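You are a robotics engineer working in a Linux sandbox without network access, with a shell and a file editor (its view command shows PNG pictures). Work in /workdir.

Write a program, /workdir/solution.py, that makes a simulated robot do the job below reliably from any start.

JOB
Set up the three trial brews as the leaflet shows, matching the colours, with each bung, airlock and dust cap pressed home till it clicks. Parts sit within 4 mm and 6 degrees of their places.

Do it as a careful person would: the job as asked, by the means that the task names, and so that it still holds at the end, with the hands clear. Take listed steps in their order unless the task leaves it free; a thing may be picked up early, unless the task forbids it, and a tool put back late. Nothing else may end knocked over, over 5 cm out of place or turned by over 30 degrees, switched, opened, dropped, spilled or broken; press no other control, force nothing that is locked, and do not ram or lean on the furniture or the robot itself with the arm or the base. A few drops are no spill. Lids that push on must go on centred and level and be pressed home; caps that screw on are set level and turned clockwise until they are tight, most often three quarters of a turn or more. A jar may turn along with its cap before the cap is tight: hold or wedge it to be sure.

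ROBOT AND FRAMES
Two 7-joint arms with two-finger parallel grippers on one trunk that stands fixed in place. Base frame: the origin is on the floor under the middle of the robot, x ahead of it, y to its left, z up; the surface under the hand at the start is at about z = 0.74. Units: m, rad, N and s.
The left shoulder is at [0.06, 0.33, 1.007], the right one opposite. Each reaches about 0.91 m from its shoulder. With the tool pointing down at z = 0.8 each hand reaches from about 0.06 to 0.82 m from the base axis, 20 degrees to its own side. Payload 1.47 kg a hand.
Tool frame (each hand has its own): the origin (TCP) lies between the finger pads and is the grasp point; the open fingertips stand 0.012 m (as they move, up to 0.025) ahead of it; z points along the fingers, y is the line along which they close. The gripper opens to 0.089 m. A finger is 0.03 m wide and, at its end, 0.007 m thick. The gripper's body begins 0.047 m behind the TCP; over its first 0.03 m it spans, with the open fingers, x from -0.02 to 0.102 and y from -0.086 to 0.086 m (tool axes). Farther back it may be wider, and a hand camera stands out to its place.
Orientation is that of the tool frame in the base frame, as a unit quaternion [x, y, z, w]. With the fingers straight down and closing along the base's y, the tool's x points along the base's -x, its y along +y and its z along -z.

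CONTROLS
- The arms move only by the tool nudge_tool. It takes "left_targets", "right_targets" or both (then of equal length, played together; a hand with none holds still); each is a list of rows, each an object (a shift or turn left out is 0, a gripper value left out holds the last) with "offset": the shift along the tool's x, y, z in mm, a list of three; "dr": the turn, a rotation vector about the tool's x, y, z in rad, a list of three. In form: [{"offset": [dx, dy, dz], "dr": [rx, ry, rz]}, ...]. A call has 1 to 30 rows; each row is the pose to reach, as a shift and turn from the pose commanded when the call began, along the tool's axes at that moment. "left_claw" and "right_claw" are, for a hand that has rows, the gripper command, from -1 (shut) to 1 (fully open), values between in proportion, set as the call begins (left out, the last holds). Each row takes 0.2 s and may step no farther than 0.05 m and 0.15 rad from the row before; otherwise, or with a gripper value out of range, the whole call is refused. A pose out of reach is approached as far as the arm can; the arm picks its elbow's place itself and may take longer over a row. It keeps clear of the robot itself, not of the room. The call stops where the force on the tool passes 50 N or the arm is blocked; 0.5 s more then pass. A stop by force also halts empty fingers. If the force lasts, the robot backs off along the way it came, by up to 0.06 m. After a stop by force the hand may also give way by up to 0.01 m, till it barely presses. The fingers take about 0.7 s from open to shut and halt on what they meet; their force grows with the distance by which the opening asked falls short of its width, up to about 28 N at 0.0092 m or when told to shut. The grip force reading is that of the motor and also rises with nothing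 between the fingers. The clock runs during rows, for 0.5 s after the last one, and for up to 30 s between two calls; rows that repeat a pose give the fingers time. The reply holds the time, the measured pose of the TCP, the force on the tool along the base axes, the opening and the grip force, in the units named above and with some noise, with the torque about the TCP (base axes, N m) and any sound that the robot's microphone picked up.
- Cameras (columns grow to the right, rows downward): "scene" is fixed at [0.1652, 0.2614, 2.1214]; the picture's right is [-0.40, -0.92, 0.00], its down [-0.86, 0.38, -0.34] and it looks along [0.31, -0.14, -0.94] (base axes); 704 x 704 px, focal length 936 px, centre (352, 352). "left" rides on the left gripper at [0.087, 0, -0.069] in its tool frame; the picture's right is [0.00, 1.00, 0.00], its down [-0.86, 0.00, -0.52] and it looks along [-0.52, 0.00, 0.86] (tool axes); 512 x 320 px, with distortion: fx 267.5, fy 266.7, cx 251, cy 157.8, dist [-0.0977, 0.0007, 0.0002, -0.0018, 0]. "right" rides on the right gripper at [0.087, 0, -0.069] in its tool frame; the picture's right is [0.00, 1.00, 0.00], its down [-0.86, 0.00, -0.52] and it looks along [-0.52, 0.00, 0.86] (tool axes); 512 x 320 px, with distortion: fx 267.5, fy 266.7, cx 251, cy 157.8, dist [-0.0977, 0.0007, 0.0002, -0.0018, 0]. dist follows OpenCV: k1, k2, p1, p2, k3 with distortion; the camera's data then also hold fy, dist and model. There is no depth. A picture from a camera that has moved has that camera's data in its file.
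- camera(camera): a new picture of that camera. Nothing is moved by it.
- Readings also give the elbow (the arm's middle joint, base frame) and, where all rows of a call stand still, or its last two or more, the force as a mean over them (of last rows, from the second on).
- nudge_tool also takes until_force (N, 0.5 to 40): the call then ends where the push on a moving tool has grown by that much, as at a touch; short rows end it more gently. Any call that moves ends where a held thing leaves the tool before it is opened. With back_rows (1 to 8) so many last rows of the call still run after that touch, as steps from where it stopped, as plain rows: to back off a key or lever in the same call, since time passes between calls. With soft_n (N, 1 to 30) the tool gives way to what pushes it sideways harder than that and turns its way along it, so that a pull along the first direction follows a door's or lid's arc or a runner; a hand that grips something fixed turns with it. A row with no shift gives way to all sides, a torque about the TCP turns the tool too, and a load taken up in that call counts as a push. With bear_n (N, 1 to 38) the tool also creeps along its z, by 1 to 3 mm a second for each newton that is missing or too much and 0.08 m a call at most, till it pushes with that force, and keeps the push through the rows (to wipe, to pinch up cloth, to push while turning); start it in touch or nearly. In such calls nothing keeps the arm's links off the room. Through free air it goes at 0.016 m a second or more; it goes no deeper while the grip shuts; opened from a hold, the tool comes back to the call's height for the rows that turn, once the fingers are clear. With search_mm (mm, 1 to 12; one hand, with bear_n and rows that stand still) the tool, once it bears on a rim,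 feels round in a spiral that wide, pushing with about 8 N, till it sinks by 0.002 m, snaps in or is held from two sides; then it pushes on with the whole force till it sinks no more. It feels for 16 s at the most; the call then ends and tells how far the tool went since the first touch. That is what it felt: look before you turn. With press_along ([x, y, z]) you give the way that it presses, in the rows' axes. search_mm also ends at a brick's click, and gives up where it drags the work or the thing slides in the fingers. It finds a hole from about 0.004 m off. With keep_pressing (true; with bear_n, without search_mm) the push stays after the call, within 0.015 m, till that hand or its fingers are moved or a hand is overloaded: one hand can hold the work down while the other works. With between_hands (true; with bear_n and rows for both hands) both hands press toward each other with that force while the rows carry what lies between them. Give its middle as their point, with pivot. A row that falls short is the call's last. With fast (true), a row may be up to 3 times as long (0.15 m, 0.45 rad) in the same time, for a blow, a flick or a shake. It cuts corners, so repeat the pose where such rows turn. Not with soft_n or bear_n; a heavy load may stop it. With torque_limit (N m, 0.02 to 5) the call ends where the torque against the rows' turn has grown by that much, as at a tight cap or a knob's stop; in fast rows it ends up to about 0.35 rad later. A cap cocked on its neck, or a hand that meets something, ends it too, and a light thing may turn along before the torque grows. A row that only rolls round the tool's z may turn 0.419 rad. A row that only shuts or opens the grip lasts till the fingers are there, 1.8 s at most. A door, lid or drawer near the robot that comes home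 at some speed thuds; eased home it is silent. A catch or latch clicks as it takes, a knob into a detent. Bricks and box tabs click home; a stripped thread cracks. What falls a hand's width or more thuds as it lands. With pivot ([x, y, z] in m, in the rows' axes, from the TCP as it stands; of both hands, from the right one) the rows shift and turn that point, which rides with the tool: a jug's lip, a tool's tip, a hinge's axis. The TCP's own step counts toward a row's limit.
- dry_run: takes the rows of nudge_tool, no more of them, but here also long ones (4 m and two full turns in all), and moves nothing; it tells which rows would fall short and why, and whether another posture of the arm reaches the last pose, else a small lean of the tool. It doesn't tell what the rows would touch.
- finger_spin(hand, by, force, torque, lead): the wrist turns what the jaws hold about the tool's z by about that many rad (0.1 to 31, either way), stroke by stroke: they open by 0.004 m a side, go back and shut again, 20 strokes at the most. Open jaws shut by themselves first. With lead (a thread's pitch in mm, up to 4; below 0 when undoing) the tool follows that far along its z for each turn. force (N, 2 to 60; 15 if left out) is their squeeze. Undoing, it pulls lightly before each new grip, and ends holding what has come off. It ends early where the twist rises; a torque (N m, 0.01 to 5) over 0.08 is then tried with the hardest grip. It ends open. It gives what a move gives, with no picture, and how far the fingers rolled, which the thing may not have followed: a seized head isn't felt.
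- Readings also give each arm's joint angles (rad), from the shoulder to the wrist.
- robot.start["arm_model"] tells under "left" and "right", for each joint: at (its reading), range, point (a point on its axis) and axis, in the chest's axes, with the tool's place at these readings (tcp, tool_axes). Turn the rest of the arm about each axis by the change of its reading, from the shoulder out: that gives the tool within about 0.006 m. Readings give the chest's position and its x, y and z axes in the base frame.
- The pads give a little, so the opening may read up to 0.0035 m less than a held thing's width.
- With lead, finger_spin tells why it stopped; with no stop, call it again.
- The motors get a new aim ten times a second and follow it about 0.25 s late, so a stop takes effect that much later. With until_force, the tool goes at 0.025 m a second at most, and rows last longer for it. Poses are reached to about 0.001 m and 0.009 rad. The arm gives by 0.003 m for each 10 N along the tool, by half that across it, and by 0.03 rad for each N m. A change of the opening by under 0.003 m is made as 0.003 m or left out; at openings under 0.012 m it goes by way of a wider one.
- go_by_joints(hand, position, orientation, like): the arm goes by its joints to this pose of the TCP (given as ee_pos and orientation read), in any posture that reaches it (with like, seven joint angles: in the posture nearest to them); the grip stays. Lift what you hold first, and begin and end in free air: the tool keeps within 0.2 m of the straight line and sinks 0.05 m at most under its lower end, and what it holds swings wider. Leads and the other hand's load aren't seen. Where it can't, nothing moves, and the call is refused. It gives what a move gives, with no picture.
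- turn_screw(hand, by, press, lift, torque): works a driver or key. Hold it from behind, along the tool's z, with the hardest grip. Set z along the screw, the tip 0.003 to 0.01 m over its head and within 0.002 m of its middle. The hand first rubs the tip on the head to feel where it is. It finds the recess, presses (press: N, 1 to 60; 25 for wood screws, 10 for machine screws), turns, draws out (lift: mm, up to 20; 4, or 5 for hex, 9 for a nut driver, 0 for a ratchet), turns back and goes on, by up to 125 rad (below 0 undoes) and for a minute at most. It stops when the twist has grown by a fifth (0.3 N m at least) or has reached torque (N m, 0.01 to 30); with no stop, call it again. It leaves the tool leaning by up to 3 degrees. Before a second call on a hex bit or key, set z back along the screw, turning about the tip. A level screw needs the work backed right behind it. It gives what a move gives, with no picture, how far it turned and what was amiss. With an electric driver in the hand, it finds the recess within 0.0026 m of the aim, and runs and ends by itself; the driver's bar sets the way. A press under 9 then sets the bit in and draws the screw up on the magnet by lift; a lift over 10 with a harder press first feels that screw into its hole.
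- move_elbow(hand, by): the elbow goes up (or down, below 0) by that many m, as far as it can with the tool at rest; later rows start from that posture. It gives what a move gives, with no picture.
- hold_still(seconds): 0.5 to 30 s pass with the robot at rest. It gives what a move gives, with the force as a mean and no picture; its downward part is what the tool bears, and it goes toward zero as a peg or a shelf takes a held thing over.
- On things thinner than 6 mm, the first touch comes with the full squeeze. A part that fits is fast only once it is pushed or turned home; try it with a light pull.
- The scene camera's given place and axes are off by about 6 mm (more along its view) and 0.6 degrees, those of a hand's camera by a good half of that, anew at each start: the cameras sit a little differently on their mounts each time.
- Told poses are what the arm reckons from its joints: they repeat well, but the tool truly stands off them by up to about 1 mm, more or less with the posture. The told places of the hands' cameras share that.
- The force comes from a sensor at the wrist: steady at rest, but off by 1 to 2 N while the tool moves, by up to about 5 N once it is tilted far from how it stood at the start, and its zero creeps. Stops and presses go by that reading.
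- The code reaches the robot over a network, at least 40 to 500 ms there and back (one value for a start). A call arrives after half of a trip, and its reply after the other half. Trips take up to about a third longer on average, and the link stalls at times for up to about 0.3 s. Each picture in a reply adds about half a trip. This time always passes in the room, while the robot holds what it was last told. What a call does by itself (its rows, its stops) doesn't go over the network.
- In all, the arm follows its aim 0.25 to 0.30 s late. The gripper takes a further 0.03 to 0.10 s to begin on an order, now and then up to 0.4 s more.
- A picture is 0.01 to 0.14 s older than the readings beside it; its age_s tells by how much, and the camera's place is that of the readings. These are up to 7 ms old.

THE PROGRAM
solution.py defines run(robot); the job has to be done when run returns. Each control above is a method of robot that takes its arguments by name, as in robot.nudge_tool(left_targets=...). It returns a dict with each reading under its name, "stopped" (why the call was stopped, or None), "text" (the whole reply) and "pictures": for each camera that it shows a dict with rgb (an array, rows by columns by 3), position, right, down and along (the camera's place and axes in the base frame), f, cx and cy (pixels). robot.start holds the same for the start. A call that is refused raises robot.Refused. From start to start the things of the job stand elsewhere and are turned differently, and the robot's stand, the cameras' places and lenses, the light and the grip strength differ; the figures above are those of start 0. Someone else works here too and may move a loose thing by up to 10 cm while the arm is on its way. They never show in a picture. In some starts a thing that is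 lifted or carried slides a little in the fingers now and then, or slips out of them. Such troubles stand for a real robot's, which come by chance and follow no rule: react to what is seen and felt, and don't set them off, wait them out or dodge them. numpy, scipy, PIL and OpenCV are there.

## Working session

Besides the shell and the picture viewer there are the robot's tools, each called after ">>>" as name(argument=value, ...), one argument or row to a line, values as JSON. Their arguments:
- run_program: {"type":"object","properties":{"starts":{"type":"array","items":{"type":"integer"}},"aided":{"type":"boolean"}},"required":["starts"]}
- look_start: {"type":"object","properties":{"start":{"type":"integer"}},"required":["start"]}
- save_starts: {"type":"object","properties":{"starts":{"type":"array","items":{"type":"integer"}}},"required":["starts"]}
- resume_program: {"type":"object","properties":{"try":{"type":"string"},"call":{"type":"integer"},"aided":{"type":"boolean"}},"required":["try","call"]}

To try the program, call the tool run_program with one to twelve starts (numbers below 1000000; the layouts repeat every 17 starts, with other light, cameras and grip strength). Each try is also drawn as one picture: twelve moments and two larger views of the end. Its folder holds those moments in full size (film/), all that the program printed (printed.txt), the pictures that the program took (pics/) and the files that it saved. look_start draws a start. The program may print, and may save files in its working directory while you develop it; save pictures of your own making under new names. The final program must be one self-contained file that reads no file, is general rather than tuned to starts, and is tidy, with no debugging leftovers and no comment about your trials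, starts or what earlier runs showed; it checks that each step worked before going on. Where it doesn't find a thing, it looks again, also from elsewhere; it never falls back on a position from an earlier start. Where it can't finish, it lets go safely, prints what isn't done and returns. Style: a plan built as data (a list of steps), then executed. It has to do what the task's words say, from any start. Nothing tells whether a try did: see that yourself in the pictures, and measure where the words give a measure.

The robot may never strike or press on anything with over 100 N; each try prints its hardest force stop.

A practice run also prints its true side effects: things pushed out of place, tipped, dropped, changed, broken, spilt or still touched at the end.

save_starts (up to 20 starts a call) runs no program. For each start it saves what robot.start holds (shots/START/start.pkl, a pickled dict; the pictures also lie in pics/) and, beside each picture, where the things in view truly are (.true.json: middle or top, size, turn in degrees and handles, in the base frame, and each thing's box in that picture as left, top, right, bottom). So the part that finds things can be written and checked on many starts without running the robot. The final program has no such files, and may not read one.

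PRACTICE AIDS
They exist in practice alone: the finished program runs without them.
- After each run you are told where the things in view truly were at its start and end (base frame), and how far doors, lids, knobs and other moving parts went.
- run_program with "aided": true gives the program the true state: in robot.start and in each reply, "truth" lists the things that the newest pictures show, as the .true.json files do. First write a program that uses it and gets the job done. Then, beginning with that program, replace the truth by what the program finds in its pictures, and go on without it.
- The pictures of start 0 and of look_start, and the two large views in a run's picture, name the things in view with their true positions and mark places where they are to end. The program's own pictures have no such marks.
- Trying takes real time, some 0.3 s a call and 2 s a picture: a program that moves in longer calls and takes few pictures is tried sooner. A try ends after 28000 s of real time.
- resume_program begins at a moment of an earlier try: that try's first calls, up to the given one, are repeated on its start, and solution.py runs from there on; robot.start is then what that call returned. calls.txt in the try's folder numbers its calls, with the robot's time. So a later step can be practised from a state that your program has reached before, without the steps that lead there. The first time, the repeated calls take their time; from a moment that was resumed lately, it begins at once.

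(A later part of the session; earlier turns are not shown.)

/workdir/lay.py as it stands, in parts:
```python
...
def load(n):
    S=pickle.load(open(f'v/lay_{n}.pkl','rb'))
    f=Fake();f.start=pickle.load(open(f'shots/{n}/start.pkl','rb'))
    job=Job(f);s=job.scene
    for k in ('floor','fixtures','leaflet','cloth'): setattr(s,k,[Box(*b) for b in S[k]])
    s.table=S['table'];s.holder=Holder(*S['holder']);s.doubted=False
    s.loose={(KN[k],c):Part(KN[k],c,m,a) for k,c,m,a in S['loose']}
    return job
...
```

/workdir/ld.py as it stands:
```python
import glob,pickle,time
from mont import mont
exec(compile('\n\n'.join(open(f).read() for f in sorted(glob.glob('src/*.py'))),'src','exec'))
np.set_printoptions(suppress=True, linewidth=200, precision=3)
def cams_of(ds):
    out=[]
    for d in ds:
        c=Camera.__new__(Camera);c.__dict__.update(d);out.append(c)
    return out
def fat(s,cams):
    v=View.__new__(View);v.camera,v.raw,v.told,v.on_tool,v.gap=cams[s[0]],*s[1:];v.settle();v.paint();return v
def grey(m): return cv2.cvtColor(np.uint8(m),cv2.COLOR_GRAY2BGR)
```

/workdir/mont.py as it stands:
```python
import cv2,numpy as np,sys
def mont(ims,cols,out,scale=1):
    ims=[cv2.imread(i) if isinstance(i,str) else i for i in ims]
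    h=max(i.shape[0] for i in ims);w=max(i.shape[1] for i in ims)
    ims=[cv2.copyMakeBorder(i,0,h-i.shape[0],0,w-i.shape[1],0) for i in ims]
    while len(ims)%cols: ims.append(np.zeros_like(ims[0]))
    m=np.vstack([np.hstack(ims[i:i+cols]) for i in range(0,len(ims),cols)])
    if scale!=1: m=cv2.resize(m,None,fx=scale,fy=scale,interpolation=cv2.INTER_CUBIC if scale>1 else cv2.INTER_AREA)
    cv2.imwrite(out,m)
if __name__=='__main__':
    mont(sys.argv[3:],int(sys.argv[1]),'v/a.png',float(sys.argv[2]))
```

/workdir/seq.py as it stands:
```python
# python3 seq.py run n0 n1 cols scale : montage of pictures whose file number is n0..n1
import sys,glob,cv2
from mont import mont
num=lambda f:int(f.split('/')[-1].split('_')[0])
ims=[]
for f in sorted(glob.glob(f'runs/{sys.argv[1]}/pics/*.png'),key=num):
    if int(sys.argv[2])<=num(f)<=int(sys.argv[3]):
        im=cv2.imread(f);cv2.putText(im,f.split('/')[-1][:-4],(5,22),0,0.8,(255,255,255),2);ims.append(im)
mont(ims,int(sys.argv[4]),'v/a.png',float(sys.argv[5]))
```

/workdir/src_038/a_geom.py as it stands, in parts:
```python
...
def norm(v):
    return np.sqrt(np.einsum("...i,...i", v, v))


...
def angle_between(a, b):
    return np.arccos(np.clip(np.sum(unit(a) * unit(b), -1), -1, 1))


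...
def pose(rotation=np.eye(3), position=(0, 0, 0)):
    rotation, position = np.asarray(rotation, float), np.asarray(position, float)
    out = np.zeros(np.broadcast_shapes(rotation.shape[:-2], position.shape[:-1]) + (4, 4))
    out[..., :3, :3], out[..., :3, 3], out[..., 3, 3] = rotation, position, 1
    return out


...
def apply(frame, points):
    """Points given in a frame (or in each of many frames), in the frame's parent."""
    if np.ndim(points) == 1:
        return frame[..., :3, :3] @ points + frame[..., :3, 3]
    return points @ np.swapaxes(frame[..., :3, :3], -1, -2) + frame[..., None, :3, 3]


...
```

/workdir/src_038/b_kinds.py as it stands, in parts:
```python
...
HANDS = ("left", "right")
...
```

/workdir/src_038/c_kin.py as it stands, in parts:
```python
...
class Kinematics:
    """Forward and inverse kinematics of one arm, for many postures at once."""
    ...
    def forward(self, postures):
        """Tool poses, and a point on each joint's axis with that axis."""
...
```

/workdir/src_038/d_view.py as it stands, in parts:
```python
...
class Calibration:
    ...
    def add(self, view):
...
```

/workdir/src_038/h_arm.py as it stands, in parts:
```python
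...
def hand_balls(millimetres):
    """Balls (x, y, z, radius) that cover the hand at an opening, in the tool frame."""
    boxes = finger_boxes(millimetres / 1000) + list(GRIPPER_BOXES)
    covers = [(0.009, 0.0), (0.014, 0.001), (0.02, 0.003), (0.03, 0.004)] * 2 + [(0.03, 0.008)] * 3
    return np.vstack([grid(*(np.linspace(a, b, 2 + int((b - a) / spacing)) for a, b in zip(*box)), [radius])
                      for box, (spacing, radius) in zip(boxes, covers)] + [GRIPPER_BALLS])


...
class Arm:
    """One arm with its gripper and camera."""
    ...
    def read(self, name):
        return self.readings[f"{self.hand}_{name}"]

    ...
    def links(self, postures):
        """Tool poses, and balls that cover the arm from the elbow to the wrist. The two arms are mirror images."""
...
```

>>> resume_program(
  try="038_start209",
  call=412,
)

```text
start 209: the program ran to its end; ended at 588 s after 17 calls; force stops 0; side effects: brew red lock is still touched; picture: runs/045_start209/film.png
truly, at the start (base frame, m): bottle holder middle [0.617, -0.102, 0.76], turned 103.0 degrees; trial bottle middle [0.599, 0.279, 0.817], turned 8.0 degrees; trial bottle middle [0.578, 0.115, 0.817], turned -165.0 degrees; trial bottle middle [0.473, 0.238, 0.817], turned 174.0 degrees; bored bung middle [0.473, -0.487, 0.764], turned -119.0 degrees; airlock middle [0.723, -0.335, 0.755], turned -3.0 degrees; dust cap middle [0.571, -0.395, 0.756], turned -91.0 degrees; bored bung middle [0.468, -0.313, 0.764], turned 36.0 degrees; airlock middle [0.651, -0.397, 0.788], turned -91.0 degrees; dust cap middle [0.538, -0.483, 0.756], turned -134.0 degrees; bored bung middle [0.514, -0.378, 0.764], turned 149.0 degrees; airlock middle [0.646, -0.538,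 0.755], turned -84.0 degrees; dust cap middle [0.575, -0.291, 0.756], turned 97.0 degrees; bottle board middle [0.545, 0.191, 0.745], turned -97.0 degrees; gingham napkin middle [0.576, -0.718, 0.761], its own corners [[0.541, -0.667, 0.74], [0.487, -0.739, 0.74], [0.686, -0.816, 0.74], [0.647, -0.649, 0.74]], 32% lying open
truly, at the end (base frame, m): bottle holder middle [0.617, -0.101, 0.76], turned 103.0 degrees; trial bottle middle [0.638, -0.189, 0.821], turned 6.0 degrees; trial bottle middle [0.618, -0.1, 0.821], turned 164.0 degrees; trial bottle middle [0.598, -0.013, 0.821], turned 174.0 degrees; bored bung middle [0.638, -0.189, 0.89], turned -59.0 degrees; airlock middle [0.569, -0.101, 0.992], turned 32.0 degrees; dust cap middle [0.571, -0.395, 0.756], turned -91.0 degrees; bored bung middle [0.618, -0.1, 0.889], turned 51.0 degrees; airlock middle [0.651, -0.397, 0.788], turned -91.0 degrees; dust cap middle [0.538, -0.483, 0.756], turned -134.0 degrees; bored bung middle [0.598, -0.013, 0.889], turned -180.0 degrees; airlock middle [0.598, -0.013, 0.919], turned 54.0 degrees; dust cap middle [0.575, -0.291, 0.756], turned 97.0 degrees; bottle board middle [0.544, 0.191, 0.745], turned -97.0 degrees; airlock board middle [0.576, -0.395, 0.756], turned -91.0 degrees; trial brew leaflet middle [0.843, -0.372, 0.873], turned -88.0 degrees
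[ 0.56 -0.16  1.  ] dev 0.01 [ 1.08  0.82  0.    1.66  0.95 -1.12 -0.52] [0.1792, 0.11, 1.169] 
[ 0.56 -0.19  1.  ] dev 0.01 [ 1.11  0.9   0.    1.49  1.02 -1.08 -0.62] [0.177, 0.0949, 1.147] 
[ 0.55 -0.2   1.  ] dev 0.01 [ 1.13  0.94  0.    1.42  1.05 -1.07 -0.66] [0.1759, 0.0901, 1.1399] 
[ 0.55 -0.21  1.  ] dev 0.01 [ 1.14  0.97  0.    1.35  1.07 -1.06 -0.7 ] [0.1751, 0.0851, 1.1309] 
[ 0.55 -0.22  1.  ] dev 0.01 [ 1.15  1.01 -0.    1.27  1.1  -1.05 -0.74] [0.175, 0.0801, 1.12] 
[ 0.56 -0.23  1.  ] dev 0.01 [ 1.16  1.05 -0.    1.19  1.13 -1.04 -0.79] [0.174, 0.0749, 1.1098] 
[ 0.56 -0.1   1.  ] dev 0.01 [ 1.01  0.69  0.    1.94  0.83 -1.17 -0.37] [0.181, 0.1399, 1.201] 
[ 0.55 -0.21  1.  ] REFUSED [ 0.79  1.07  0.6   1.29  0.77 -1.29 -0.96]
[ 0.56 -0.21  1.  ] REFUSED [ 0.87  1.03  0.45  1.3   0.85 -1.24 -0.88]
[ 0.56 -0.21  1.  ] REFUSED [ 0.96  1.    0.3   1.32  0.93 -1.18 -0.82]
[ 0.55 -0.21  1.  ] REFUSED [ 1.04  0.98  0.15  1.34  1.   -1.12 -0.76]
[ 0.55 -0.21  1.  ] REFUSED [ 1.14  0.97  0.    1.35  1.07 -1.06 -0.7 ]
[ 0.55 -0.21  1.  ] REFUSED [ 1.23  0.97 -0.15  1.37  1.14 -1.   -0.65]
[ 0.56 -0.21  1.  ] REFUSED [ 1.32  0.99 -0.3   1.38  1.21 -0.93 -0.6 ]
```

```bash
cd /workdir && cat > q34.py <<'E'
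exec(open('ld.py').read())
rows,refs=pickle.load(open('gbj.pkl','rb'))
s0=pickle.load(open('runs/039_start209/start.pkl','rb'))
chest=pose(np.array(s0["chest axes"]).T, s0["chest position"])
K={h:Kinematics(s0['arm_model'][h],chest) for h in HANDS}
def feats(h,q0,q1):
    qs=np.linspace(q0,q1,21);T,P,A=K[h].forward(qs);p=T[:,:3,3];low=p[[0,-1],2].min()
    g=T[:,2,:3];tilt0=angle_between(g,g[0])
    lin=np.linspace(p[0],p[-1],21)
    return [np.abs(q1-q0).max(), norm(q1-q0), norm(p[0]-p[-1]), low-p[:,2].min(), low-P[1:-1,5,2].min(), low-P[1:-1,4,2].min(), P[:,5,0].min(), norm(p-lin).max(), tilt0.max(), np.abs(qs[:,5]).min(), q0[5]*q1[5]<0, P[:,5,2].min(), q0[5], q1[5],np.abs(q1-q0)[3]]
names='dmax dnorm dist sink wsink w4sink wx stray tilt min6 cross wz j6a j6b d4'.split()
seen=set();R=[]
for r in refs:
    k=(r[0],tuple(r[3].round(1)),tuple(r[4].round(1)))
    if k not in seen: seen.add(k);R.append(feats(r[2],r[3],r[4]))
R=np.array(R,float);Ah=np.array([feats(r[2],r[3],r[4]) for r in rows if r[9]>10],float);Ae=np.array([feats(r[2],r[3],r[4]) for r in rows if r[9]<=10],float)
pickle.dump((names,R,Ah,Ae),open('gbj2.pkl','wb'))
R2=R[(R[:,6]>0.1)&(R[:,3]<0.03)&(R[:,7]<0.12)]
print(len(R),len(R2),len(Ah),len(Ae))
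for i,n in enumerate(names): print(f'{n:7}','ref',np.percentile(R2[:,i],[0,5,25,50,75,95,100]).round(2),'held',np.percentile(Ah[:,i],[0,5,50,95,99,100]).round(2),'empty',np.percentile(Ae[:,i],[0,5,50,95,99,100]).round(2))
E
python3 q34.py
```

```text
236 155 4940 8652
dmax    ref [0.52 0.67 0.98 1.39 1.72 2.11 4.19] held [0.01 0.13 0.33 1.24 1.79 2.22] empty [0.01 0.19 0.88 2.04 2.19 4.37]
dnorm   ref [0.63 0.91 1.45 1.9  2.44 2.87 4.25] held [0.02 0.18 0.47 1.71 2.3  2.83] empty [0.01 0.28 1.23 2.24 2.51 4.54]
dist    ref [0.02 0.09 0.17 0.23 0.32 0.39 0.59] held [0.   0.05 0.11 0.35 0.47 0.6 ] empty [0.   0.05 0.13 0.39 0.53 0.66]
sink    ref [0.   0.   0.   0.   0.   0.01 0.03] held [0.   0.   0.   0.   0.01 0.03] empty [0.   0.   0.   0.   0.01 0.03]
wsink   ref [-0.25 -0.23 -0.2  -0.16 -0.09 -0.06  0.  ] held [-0.27 -0.25 -0.22 -0.05  0.    0.01] empty [-0.28 -0.26 -0.24 -0.12 -0.05  0.01]
w4sink  ref [-0.25 -0.23 -0.2  -0.16 -0.09 -0.06  0.  ] held [-0.27 -0.25 -0.22 -0.05  0.    0.01] empty [-0.28 -0.26 -0.24 -0.12 -0.05  0.01]
wx      ref [0.12 0.2  0.32 0.34 0.38 0.53 0.66] held [-0.12  0.23  0.44  0.6   0.65  0.69] empty [0.1  0.2  0.4  0.61 0.64 0.68]
stray   ref [0.   0.01 0.03 0.06 0.08 0.11 0.12] held [0.   0.   0.   0.05 0.08 0.12] empty [0.   0.   0.01 0.07 0.1  0.12]
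tilt    ref [0.04 0.17 0.38 0.86 1.55 1.58 1.62] held [0.   0.   0.   0.96 1.56 1.89] empty [0.   0.   0.25 0.87 1.14 1.62]
min6    ref [0.   0.   0.01 0.02 0.03 1.05 1.46] held [0.   0.31 1.   1.64 1.86 2.16] empty [0.   0.02 0.96 1.51 1.73 2.2 ]
cross   ref [0. 0. 1. 1. 1. 1. 1.] held [0. 0. 0. 0. 1. 1.] empty [0. 0. 0. 1. 1. 1.]
wz      ref [0.93 0.93 0.99 1.04 1.06 1.2  1.29] held [0.87 0.97 1.14 1.25 1.3  1.39] empty [0.83 1.02 1.15 1.33 1.37 1.56]
j6a     ref [-1.24 -0.8  -0.43  0.31  0.72  1.16  1.66] held [-1.45 -0.34  1.07  1.71  1.92  2.57] empty [-1.45 -0.3   1.13  1.73  1.79  2.49]
j6b     ref [-1.45 -1.17 -0.75 -0.45  0.4   1.22  1.63] held [-1.45 -0.41  1.14  1.75  1.94  2.19] empty [-1.45 -0.31  1.09  1.73  1.73  2.5 ]
d4      ref [0.   0.02 0.09 0.17 0.34 0.58 0.99] held [0.   0.02 0.18 0.64 1.   1.94] empty [0.   0.02 0.21 0.85 1.11 1.83]
```

```bash
cd /workdir; cat runs/038_start210/printed.txt | head -3; awk '$3!="hold_still" {printf "%s:%s ", $1, ($4=="camera"?"CAM":($4=="go_by_joints"?"g":($4=="nudge_tool"?"n":"h")))}' runs/038_start210/calls.txt | tr ' ' '\n' | sed -n 150,520p | paste -sd' ' | fold -w 220;  ls runs/038_start210/pics | grep png | sed 's/.png//' | sed -n 30,100p | paste -sd' ' | fold -w 220
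```

```text
Setback in trying to seat the blue bottle: there is no way to look at the blue bottle
Setback in trying to seat the blue bung: the blue bung has not clicked
Setback in trying to seat the blue bung: the blue bung has not clicked
150:CAM 151:g 152:g 153:n 154:n 155:n 156:n 157:n 158:n 159:n 160:n 161:n 162:n 163:n 164:n 165:n 166:n 167:n 168:n 169:n 170:n 171:n 172:g 173:g 174:g 175:g 176:h 177:CAM 178:g 179:h 180:CAM 181:g 182:h 183:CAM 184:n 18
5:g 186:n 187:h 188:CAM 189:n 190:n 191:n 192:n 193:h 194:CAM 195:g 196:h 197:CAM 198:g 199:g 200:h 201:CAM 202:g 203:g 204:n 205:n 206:n 207:n 208:g 209:h 210:CAM 211:g 212:h 213:CAM 214:g 215:h 216:CAM 217:n 218:g 219:
n 220:n 221:h 222:CAM 223:n 224:n 225:n 226:n 227:h 228:CAM 229:g 230:g 231:h 232:CAM 233:g 234:g 235:g 236:h 237:CAM 238:g 239:g 240:n 241:n 242:n 243:n 244:g 245:g 246:h 247:CAM 248:g 249:h 250:CAM 251:g 252:h 253:CAM 
254:n 255:g 256:g 257:n 258:h 259:CAM 260:n 261:n 262:n 263:n 264:n 265:h 266:CAM 267:g 268:g 269:g 270:h 271:CAM 272:g 273:g 274:h 275:CAM 276:g 277:g 278:n 279:n 280:n 281:n 282:n 283:n 284:n 285:n 286:n 287:n 288:n 28
9:n 290:h 291:CAM 292:n 293:n 294:g 295:g 296:g 297:h 298:CAM 299:g 300:h 301:CAM 302:g 303:h 304:CAM 305:n 306:g 307:n 308:n 309:n 310:n 311:n 312:n 313:n 314:n 315:n 316:n 317:n 318:n 319:n 320:g 321:h 322:CAM 323:g 32
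4:h 325:CAM 326:g 327:g 328:h 329:CAM 330:g 331:g 332:h 333:CAM 334:g 335:h 336:CAM 337:g 338:h 339:CAM 340:n 341:g 342:n 343:h 344:CAM 345:n 346:n 347:n 348:n 349:h 350:CAM 351:g 352:h 353:CAM 354:g 355:g 356:g 357:h 35
8:CAM 359:g 360:g 361:n 362:n 363:n 364:n 365:n 366:n 367:n 368:n 369:n 370:n 371:n 372:n 373:n 374:n 375:n 376:h 377:CAM 378:n 379:n 380:g 381:g 382:h 383:CAM 384:g 385:h 386:CAM 387:g 388:h 389:CAM 390:n 391:g 392:n 39
3:n 394:n 395:n 396:n 397:n 398:n 399:n 400:n 401:n 402:n 403:g 404:g 405:h 406:CAM 407:g 408:h 409:CAM 410:g 411:h 412:CAM 413:n 414:g 415:n 416:n 417:h 418:CAM 419:n 420:n 421:n 422:n 423:n 424:h 425:CAM 426:g 427:h 42
8:CAM 429:g 430:h 431:CAM 432:g 433:g 434:n 435:n 436:n 437:n 438:n 439:n 440:n 441:n 442:n 443:n 444:g 445:h 446:CAM 447:g 448:h 449:CAM 450:g 451:g 452:h 453:CAM 454:n 455:g 456:g 457:n 458:n 459:n 460:n 461:n 462:n 46
3:n 464:n 465:n 466:n 467:n 468:n 469:n 470:g 471:h 472:CAM 473:g 474:h 475:CAM 476:g 477:h 478:CAM 479:g 480:g 481:g 482:h 483:CAM 484:g 485:h 486:CAM 487:g 488:g 489:h 490:CAM 491:n 492:g 493:n 494:n 495:n 496:n 497:n 
498:n 499:n 500:n 501:n 502:n 503:n 504:n 505:n 506:n 507:n 508:g 509:h 510:CAM 511:g 512:h 513:CAM 514:g 515:g 516:h 517:CAM 518:g 519:g 520:h
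143_left 148_right 151_right 154_right 160_right 166_right 174_right 178_right 207_left 211_left 214_left 219_left 226_left 229_left 233_left 243_left 246_left 249_left 256_left 262_left 266_left 272_left 282_right 286_r
ight 289_right 295_right 302_right 308_right 312_right 329_right 336_left 339_left 342_left 361_left 364_left 369_left 373_right 376_right 379_right 384_right 391_right 394_right 399_right 419_right 425_left 428_left 431
_left 449_right 452_right 455_right 462_right 469_right 472_right 475_right 491_right 494_right 498_right 517_right 521_right 524_right 529_left 532_left 536_left 557_left 560_left 564_left 568_right 571_right 574_right 
597_right 600_right
```

View /workdir/runs/038_start210/film.png

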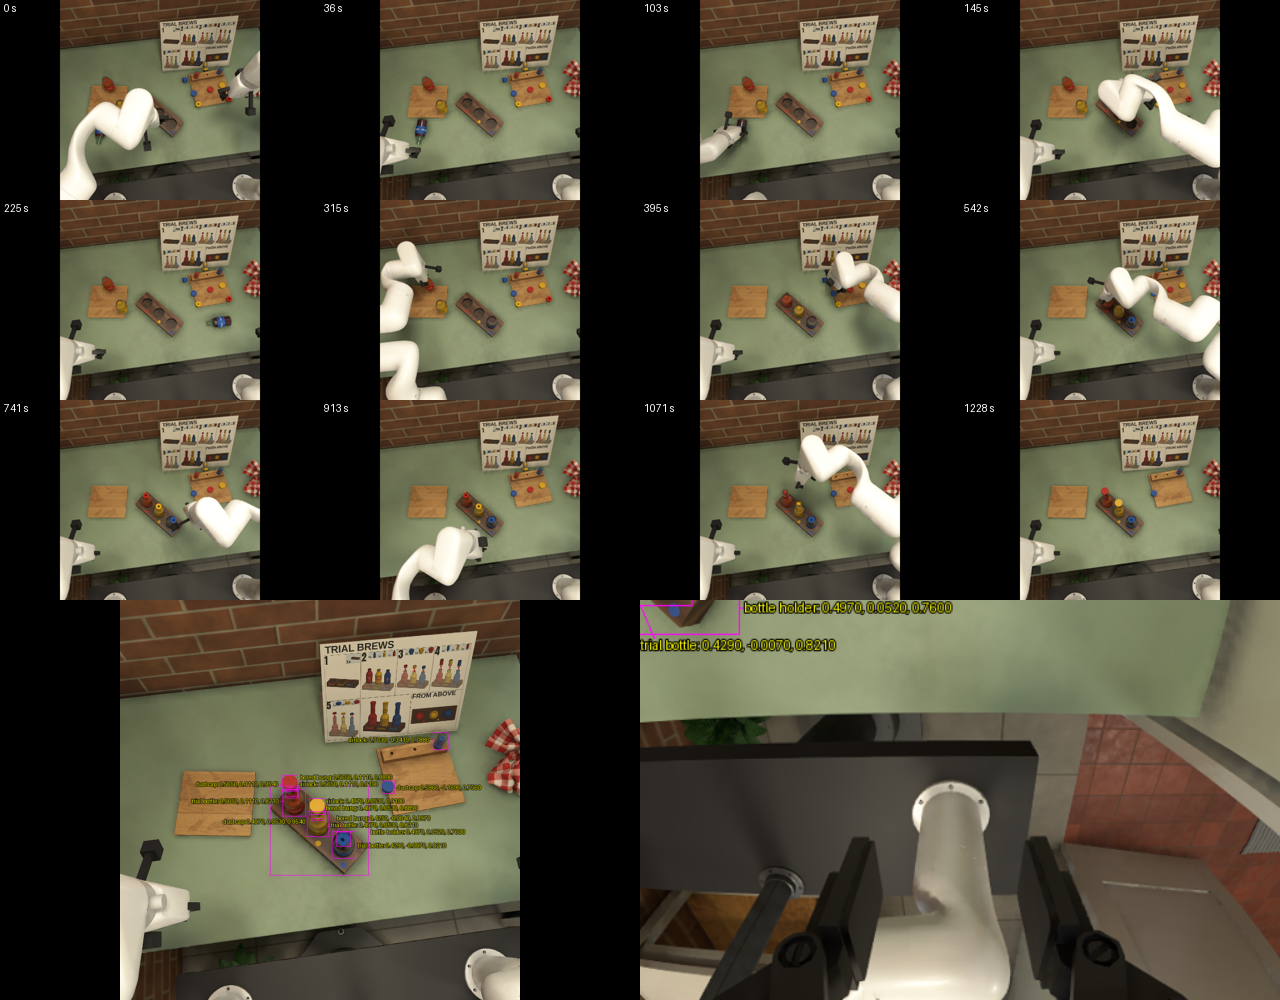

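```bash
cd /workdir && python3 seq.py 038_start210 282 399 4 0.75; sed -n 1,229p src/b_kinds.py
```

```text
# ----------------------------------------------------------------------------------------------
# The things of the job. Round parts are stacks of cylinders (from, to, radius) above their foot.
# ----------------------------------------------------------------------------------------------
COLOURS = ("red", "yellow", "blue")
HANDS = ("left", "right")
TABLE, BOARD_TOP, WELL_FLOOR, HOLDER_TOP = 0.74, 0.75, 0.754, 0.78
WELLS = np.array([[-0.09, 0, 0], [0, 0, 0], [0.09, 0, 0]])          # on the holder's top
DOT_OFFSET = np.array([0.033, -0.0363, 0])                          # from a well to its coloured dot


@dataclass(frozen=True)
class Kind:
    name: str
    painted: tuple          # what shows in colour
    solid: tuple            # the outer shape
    rims: tuple = ()        # circles (height, radius) that show as edges
    walls: tuple = ()       # cylinders whose sides show as edges
    grips: tuple = ()       # cylinders that the jaws may close on, each with its use
    rests: tuple = ()       # the leans at which it can be put down
    sinks: float = 0.0      # how deep its foot goes into what is below
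    liquid: bool = False

    @property
    def height(self):
        return self.solid[-1][1]

    @property
    def radius(self):
        return max(radius for _, _, radius in self.solid)

    @property
    def size(self):
        """The radius of a ball round it."""
        return np.hypot(self.height / 2, self.radius)


FOR_ALL, FOR_UPRIGHT, FOR_SHIFTING = range(3)                       # the uses of a grip

BOTTLE = Kind("bottle",
              painted=((0.0045, 0.088, 0.0258), (0.04, 0.0798, 0.029), (0.088, 0.094, 0.024)),
              solid=((0.0, 0.094, 0.029), (0.094, 0.102, 0.025), (0.102, 0.109, 0.019), (0.109, 0.135, 0.0158)),
              rims=((0.004, 0.0245), (0.04, 0.029), (0.0798, 0.029), (0.094, 0.024), (0.135, 0.0155)),
              walls=((0.0045, 0.04, 0.026), (0.04, 0.0798, 0.0288), (0.112, 0.128, 0.0142)),
              grips=((0.04, 0.08, 0.029, FOR_ALL), (0.116, 0.135, 0.0158, FOR_UPRIGHT)),
              rests=(0, np.pi / 2), sinks=HOLDER_TOP - WELL_FLOOR, liquid=True)
BUNG = Kind("bung",
            painted=((0.0, 0.003, 0.009), (0.003, 0.014, 0.0101), (0.014, 0.028, 0.015)),
            solid=((0.0, 0.014, 0.0105), (0.014, 0.028, 0.015)),
            rims=((0.0, 0.009), (0.014, 0.015), (0.028, 0.015), (0.0278, 0.0042)),
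            walls=((0.003, 0.014, 0.01), (0.014, 0.028, 0.015)),
            grips=((0.014, 0.028, 0.015, FOR_ALL), (0.001, 0.014, 0.0105, FOR_SHIFTING)),
            rests=(0, np.pi / 2), sinks=0.014)
AIRLOCK = Kind("airlock",
               painted=((0.0, 0.046, 0.0037), (0.0203, 0.0305, 0.0146), (0.045, 0.0632, 0.0076)),
               solid=((0.0, 0.020, 0.004), (0.020, 0.072, 0.015)),
               rims=((0.0, 0.0032), (0.0203, 0.0146), (0.0305, 0.0146), (0.0632, 0.0076), (0.072, 0.0148)),
               walls=((0.0, 0.02, 0.0037), (0.020, 0.072, 0.0148), (0.045, 0.0632, 0.0077)),
               grips=((0.024, 0.072, 0.015, FOR_ALL), (0.0, 0.018, 0.004, FOR_SHIFTING)),
               rests=(np.pi / 2,), sinks=0.02)
CAP = Kind("dust cap",
           painted=((0.0, 0.013, 0.018),),
           solid=((0.0, 0.013, 0.018),),
           rims=((0.0, 0.0178), (0.013, 0.017), (0.012, 0.018)),
           walls=((0.0, 0.013, 0.018),),
           grips=((0.0, 0.013, 0.018, FOR_ALL),),
           rests=(0, np.pi / 2), sinks=0.007)
DOT = Kind("dot", painted=((0.0, 0.0004, 0.0083),), solid=((0.0, 0.0004, 0.0083),))
KINDS = (BOTTLE, BUNG, AIRLOCK, CAP)


def stacked(lower, upper):
    """The shape of one part seated on another."""
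    rise = lower.height - upper.sinks

    def joined(name):
        return getattr(lower, name) + tuple((*(end + rise for end in ends), radius)
                                            for *ends, radius in getattr(upper, name))
    return Kind("brew", joined("painted"), joined("solid"), joined("rims"), joined("walls"), liquid=True)


IN_WELL = replace(BOTTLE, name="brew", painted=((BOTTLE.sinks, *BOTTLE.painted[0][1:]),) + BOTTLE.painted[1:],
                  rims=BOTTLE.rims[1:], walls=BOTTLE.walls[1:])
BREW_WITH = dict(zip(KINDS, itertools.accumulate((IN_WELL,) + KINDS[1:], stacked)))
BELOW = dict(zip(KINDS, (Kind("holder", (), ((0.0, 0.04, 0.06),)), *BREW_WITH.values())))


def distance_to(cylinders, along, across):
    """How far points lie outside a stack of cylinders (below 0: inside)."""
    nearest = np.inf
    for low, high, radius in cylinders:
        beyond, beside = np.abs(along - (low + high) / 2) - (high - low) / 2, across - radius
        outside = np.hypot(np.maximum(beyond, 0), np.maximum(beside, 0))
        nearest = np.minimum(nearest, outside + np.minimum(np.maximum(beyond, beside), 0))
    return nearest


@dataclass(eq=False)
class Part:
    kind: Kind
    colour: str
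    middle: np.ndarray
    axis: np.ndarray        # from the foot to the top

    @classmethod
    def standing(cls, kind, colour, foot, axis=UP):
        return cls(kind, colour, foot + axis * kind.height / 2, axis)

    @property
    def foot(self):
        return self.middle - self.axis * self.kind.height / 2

    @property
    def top(self):
        return self.middle + self.axis * self.kind.height / 2

    @property
    def frame(self):
        return pose(frame_along(self.axis), self.foot)

    @property
    def lean(self):
        return angle_between(self.axis, UP)

    @property
    def lowest(self):
        return min(self.foot[2] + end * self.axis[2] - radius * np.sin(self.lean)
                   for *ends, radius in self.kind.solid for end in ends)

    @property
    def highest(self):
        return max(self.foot[2] + end * self.axis[2] + radius * np.sin(self.lean)
                   for *ends, radius in self.kind.solid for end in ends)

    @property
    def shade(self):
        """The name of the colour map in which it shows."""
        return f"{self.colour} {self.kind.name}" if self.kind.liquid else self.colour

    def moved(self, frame):
        return Part(self.kind, self.colour, apply(frame, self.middle), frame[:3, :3] @ self.axis)

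    def balls(self):
        """Balls along its axis that roughly fill it."""
        steps = [(height, radius) for low, high, radius in self.kind.solid
                 for height in np.linspace(low, high, 2 + int((high - low) / radius))]
        heights, radii = np.array(steps).T
        return self.foot + heights[:, None] * self.axis, radii

    def hull(self):
        """Points round its sides."""
        middles, radii = self.balls()
        return (middles + radii[:, None] * (heading(circle(3)) @ self.frame[:3, :3].T)[np.arange(len(radii)) % 3])

    def bounds(self):
        ends = np.array([self.foot, self.top])
        return ends.min(0) - self.kind.radius, ends.max(0) + self.kind.radius

    def distance(self, points):
        along = (points - self.foot) @ self.axis
        return distance_to(self.kind.solid, along, norm(points - self.foot - along[..., None] * self.axis))

    def __str__(self):
        return f"{self.colour} {self.kind.name}"


@dataclass(eq=False)
class Box:
    frame: np.ndarray       # at its middle
    half: np.ndarray

    @classmethod
    def between(cls, low, high, frame=np.eye(4)):
        low, high = np.array(low, float), np.array(high, float)
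        return cls(frame @ pose(position=(low + high) / 2), (high - low) / 2)

    def bounds(self):
        reach = np.abs(self.frame[:3, :3]) @ self.half
        return self.frame[:3, 3] - reach, self.frame[:3, 3] + reach

    def distance(self, points):
        beyond = np.abs((points - self.frame[:3, 3]) @ self.frame[:3, :3]) - self.half
        return norm(np.maximum(beyond, 0)) + np.minimum(beyond.max(-1), 0)


@dataclass(eq=False)
class Balls:
    middles: np.ndarray
    radii: np.ndarray

    def bounds(self):
        return (self.middles - self.radii[:, None]).min(0), (self.middles + self.radii[:, None]).max(0)

    def distance(self, points):
        return (cdist(points, self.middles) - self.radii).min(1)


@dataclass(eq=False)
class Holder:
    frame: np.ndarray       # at the middle of its top
    colours: tuple          # of its wells

    def well(self, colour):
        """The middle of a well's mouth."""
        return apply(self.frame, WELLS[self.colours.index(colour)])

    def dot(self, colour):
        return Part(DOT, colour, self.well(colour) + self.frame[:3, :3] @ DOT_OFFSET, UP)

    def content(self, shape, colour):
        return Part.standing(shape, colour, self.well(colour) - BOTTLE.sinks * UP)

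    def box(self):
        return Box.between((-0.14, -0.05, TABLE - HOLDER_TOP), (0.14, 0.05, 0), self.frame)


def clearance(things, points, radii=0.0, enough=0.06):
    """For each row of balls: how far they all stay from the things, up to a distance that is enough."""
    flat, radii = points.reshape(-1, 3), np.broadcast_to(radii, points.shape[:-1]).ravel()
    least, reach = np.full(len(flat), enough), radii + enough
    below, above = (flat - reach[:, None]).T.copy(), (flat + reach[:, None]).T.copy()
    for thing in things:
        low, high = thing.bounds()
        near = np.flatnonzero((below[2] < high[2]) & (below[1] < high[1]) & (above[1] > low[1])
                              & (below[0] < high[0]) & (above[0] > low[0]))
        if len(near):
            least[near] = np.minimum(least[near], thing.distance(flat[near]) - radii[near])
    return least.reshape(points.shape[:-1]).min(-1)
```

View /workdir/v/a.png

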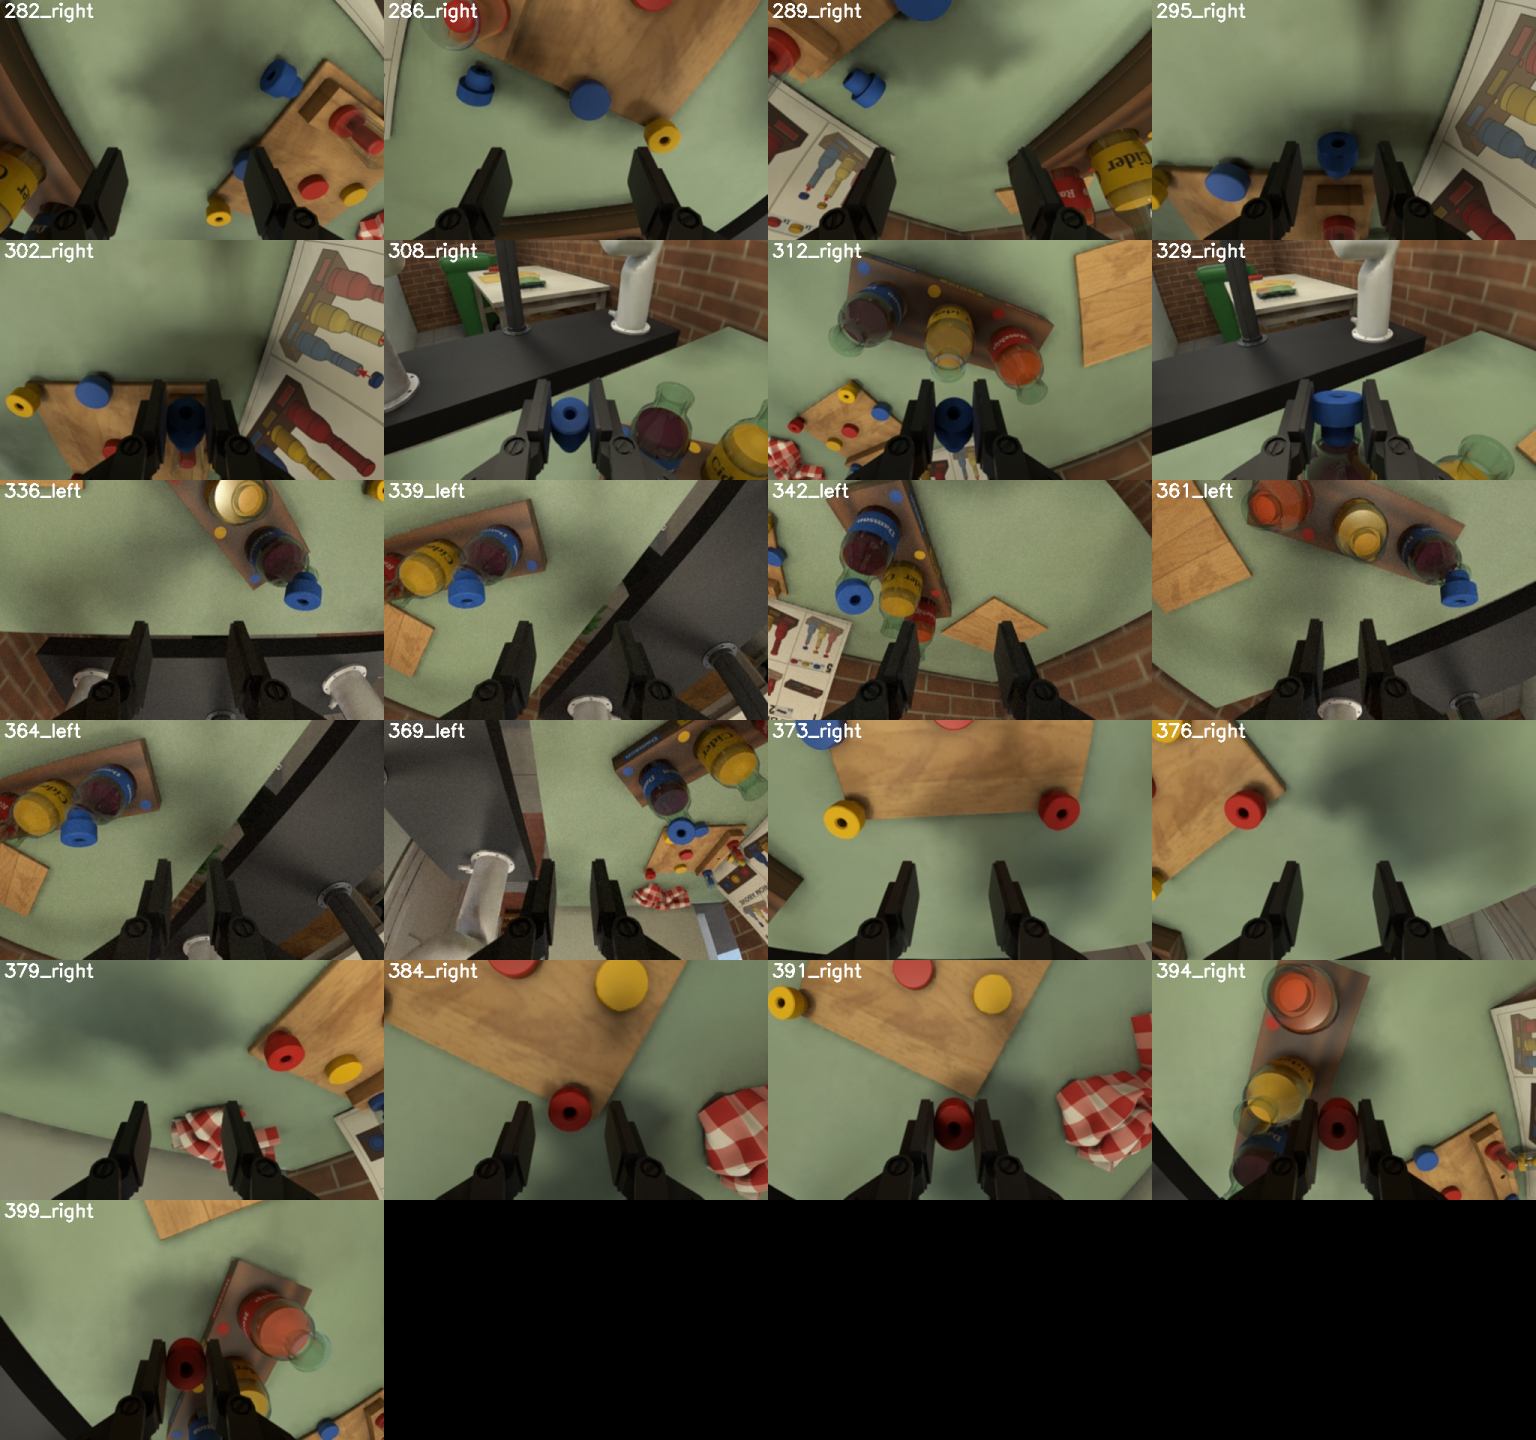

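```bash
cd /workdir; cat > q35.py <<'E'
exec(open('ld.py').read())
rows,refs=pickle.load(open('gbj.pkl','rb'))
s0=pickle.load(open('runs/039_start209/start.pkl','rb'))
st=pickle.load(open(glob.glob('shots/*/start.pkl')[0],'rb'))
r=dict(s0,pictures=st['pictures']);arms={h:Arm(None,r,h) for h in HANDS}
def balls(items):
    out=[]
    for h in HANDS:
        q=np.array([x[4] for x in items if x[2]==h]).reshape(-1,7)
        if len(q):
            T,m,rad=arms[h].links(q);hb=hand_balls(58);hb=hb[hb[:,3]>0.015]
            out.append(np.concatenate([m,apply(T,hb[:,:3])],1));R=np.r_[rad,hb[:,3]]
    return np.concatenate(out),R
A,R=balls(rows);B,_=balls([x for x in refs if np.abs(x[3]-x[4]).max()<0.5])
for x in (-0.2,-0.16,-0.13,-0.1,-0.07,-0.04):
    d=lambda M:(np.hypot(M[...,0]-x,M[...,1])-R).min(1)
    print(x,'accepted',np.sort(d(A))[:12].round(3),'refused',np.percentile(d(B),[0,50,90,100]).round(3))
print(np.mean([np.ceil(np.abs(x[3]-x[4]).max()/0.4) for x in rows]))
for h in HANDS: print(arms[h].links(arms[h].parked[None])[1].round(2))
E
python3 q35.py; grep -n "def level" -A8 src/*.py; cat dev_traces.py
```

```text
-0.2 accepted [0.069 0.074 0.089 0.099 0.105 0.105 0.107 0.111 0.125 0.127 0.129 0.135] refused [-0.006  0.057  0.08   0.309]
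-0.16 accepted [0.033 0.035 0.064 0.065 0.065 0.071 0.077 0.084 0.087 0.093 0.098 0.098] refused [-0.039  0.018  0.043  0.289]
-0.13 accepted [0.007 0.008 0.036 0.041 0.044 0.046 0.058 0.06  0.067 0.068 0.069 0.07 ] refused [-0.052 -0.006  0.016  0.276]
-0.1 accepted [-0.018 -0.011  0.007  0.015  0.025  0.027  0.029  0.038  0.039  0.04   0.045  0.047] refused [-0.054 -0.02  -0.011  0.265]
-0.07 accepted [-0.036 -0.019 -0.019 -0.013 -0.003  0.001  0.009  0.01   0.01   0.016  0.017  0.017] refused [-0.063 -0.033 -0.004  0.256]
-0.04 accepted [-0.042 -0.039 -0.037 -0.032 -0.023 -0.02  -0.019 -0.018 -0.013 -0.01  -0.008  0.012] refused [-0.063 -0.036 -0.016  0.241]
2.413699234844026
[[[-0.12  0.35  1.24]
  [-0.12  0.43  1.24]
  [-0.05  0.42  1.33]
  [-0.06  0.35  1.33]
  [ 0.03  0.35  1.35]
  [ 0.11  0.37  1.36]
  [ 0.2   0.28  1.37]
  [ 0.21  0.38  1.37]]]
[[[-0.12 -0.35  1.24]
  [-0.12 -0.43  1.24]
  [-0.05 -0.42  1.33]
  [-0.06 -0.35  1.33]
  [ 0.03 -0.35  1.35]
  [ 0.11 -0.37  1.36]
  [ 0.2  -0.28  1.37]
  [ 0.21 -0.38  1.37]]]
src/a_geom.py:68:def level(spots, height=0.0):
src/a_geom.py-69-    """The poses of things at (x, y, yaw)."""
src/a_geom.py-70-    spots = np.asarray(spots, float)
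src/a_geom.py-71-    return pose(turn(spots[..., 2:] * UP), spots * (1, 1, 0) + height * UP)
src/a_geom.py-72-
src/a_geom.py-73-
src/a_geom.py-74-def shifted(frame, by):
src/a_geom.py-75-    return pose(frame[..., :3, :3], frame[..., :3, 3] + by)
src/a_geom.py-76-
trace(Job, "survey", lambda s: setattr(Dev, "job", s) or "", lambda s, r: f"missing {[(k.name, c) for k, c in s.scene.missing()]} cam {[mm(a.camera.error) for a in s.arms]}")
trace(Job, "place", lambda s, k, c: f"{c} {k.name}")
trace(Job, "press", lambda s, k, c: f"{c} {k.name}")
trace(Job, "make_room", lambda s, p: f"{p}")
trace(Job, "prepare", None, lambda s, r, *a, **k: versus(r[0]) + f" cred {credibility(s.scene.of(r[1], r[0]), r[0]):.2f} {'DETOUR' if r[2].rests is not None else ''} {r[2].cost:.1f} {describe(r[2].pick)}")
trace(Job, "take", None, lambda s, r, p, v, reach: f"gap {reach.arm.gap:.4f} in hand {mm(reach.arm.held.middle)} {reach.arm.held.axis}")
trace(Job, "look_past", None, lambda s, r, arm: arm.held and versus(arm.held.moved(r.tool), True) + f" in hand {mm(arm.held.middle)} {arm.held.axis} gap {arm.gap}")
trace(Job, "check", lambda s, k, c: c)
trace(Job, "replan", None, lambda s, r, *a: describe(r))
trace(Job, "examine", None, lambda s, r, *a: versus(r) if r else "NOT THERE")
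trace(Scene, "fit_brew", None, lambda s, r, v, c: r and versus(Part.standing(BOTTLE, c.colour, r.foot, r.axis)) + f" cred {credibility(s.of(v, r), r):.2f}" or "NOT SEEN")
trace(Job, "probe", None, lambda s, r, arm, seated, k: f"{1000 * r:.1f} off {mm(arm.tool[:3, 3] - seated[:3, 3])[:2]} F {arm.read('force')}")
trace(Job, "push", None, lambda s, r, arm, seated, f: f"off {mm(arm.tool[:3, 3] - seated[:3, 3])} F {arm.read('force')} clicked {r}")
trace(Job, "shift", lambda s, k, c: f"{c} {k.name}")
trace(Job, "straighten", lambda s, p: versus(p))
trace(Job, "set_aside", lambda s, *a: "")
trace(Job, "recover", lambda s, *a: "" if isinstance(sys.exc_info()[1], Trouble) else "CRASH " + traceback.format_exc())
trace(Job, "insert"); trace(Job, "fit")
trace(Arm, "travel")
trace(Calibration, "solve", None, lambda s, r: f"{len(s.features)} views {[mm(c.error) for c in s.cameras]}")
PLAN[:] = [replace(step, action=getattr(Job, step.action.__name__)) for step in PLAN]
trace(Job, "draw_out", lambda s, p: versus(p))
trace(Job, "reach_top", None, lambda s, r, *a: [describe(x) for x in r[:3]])
```

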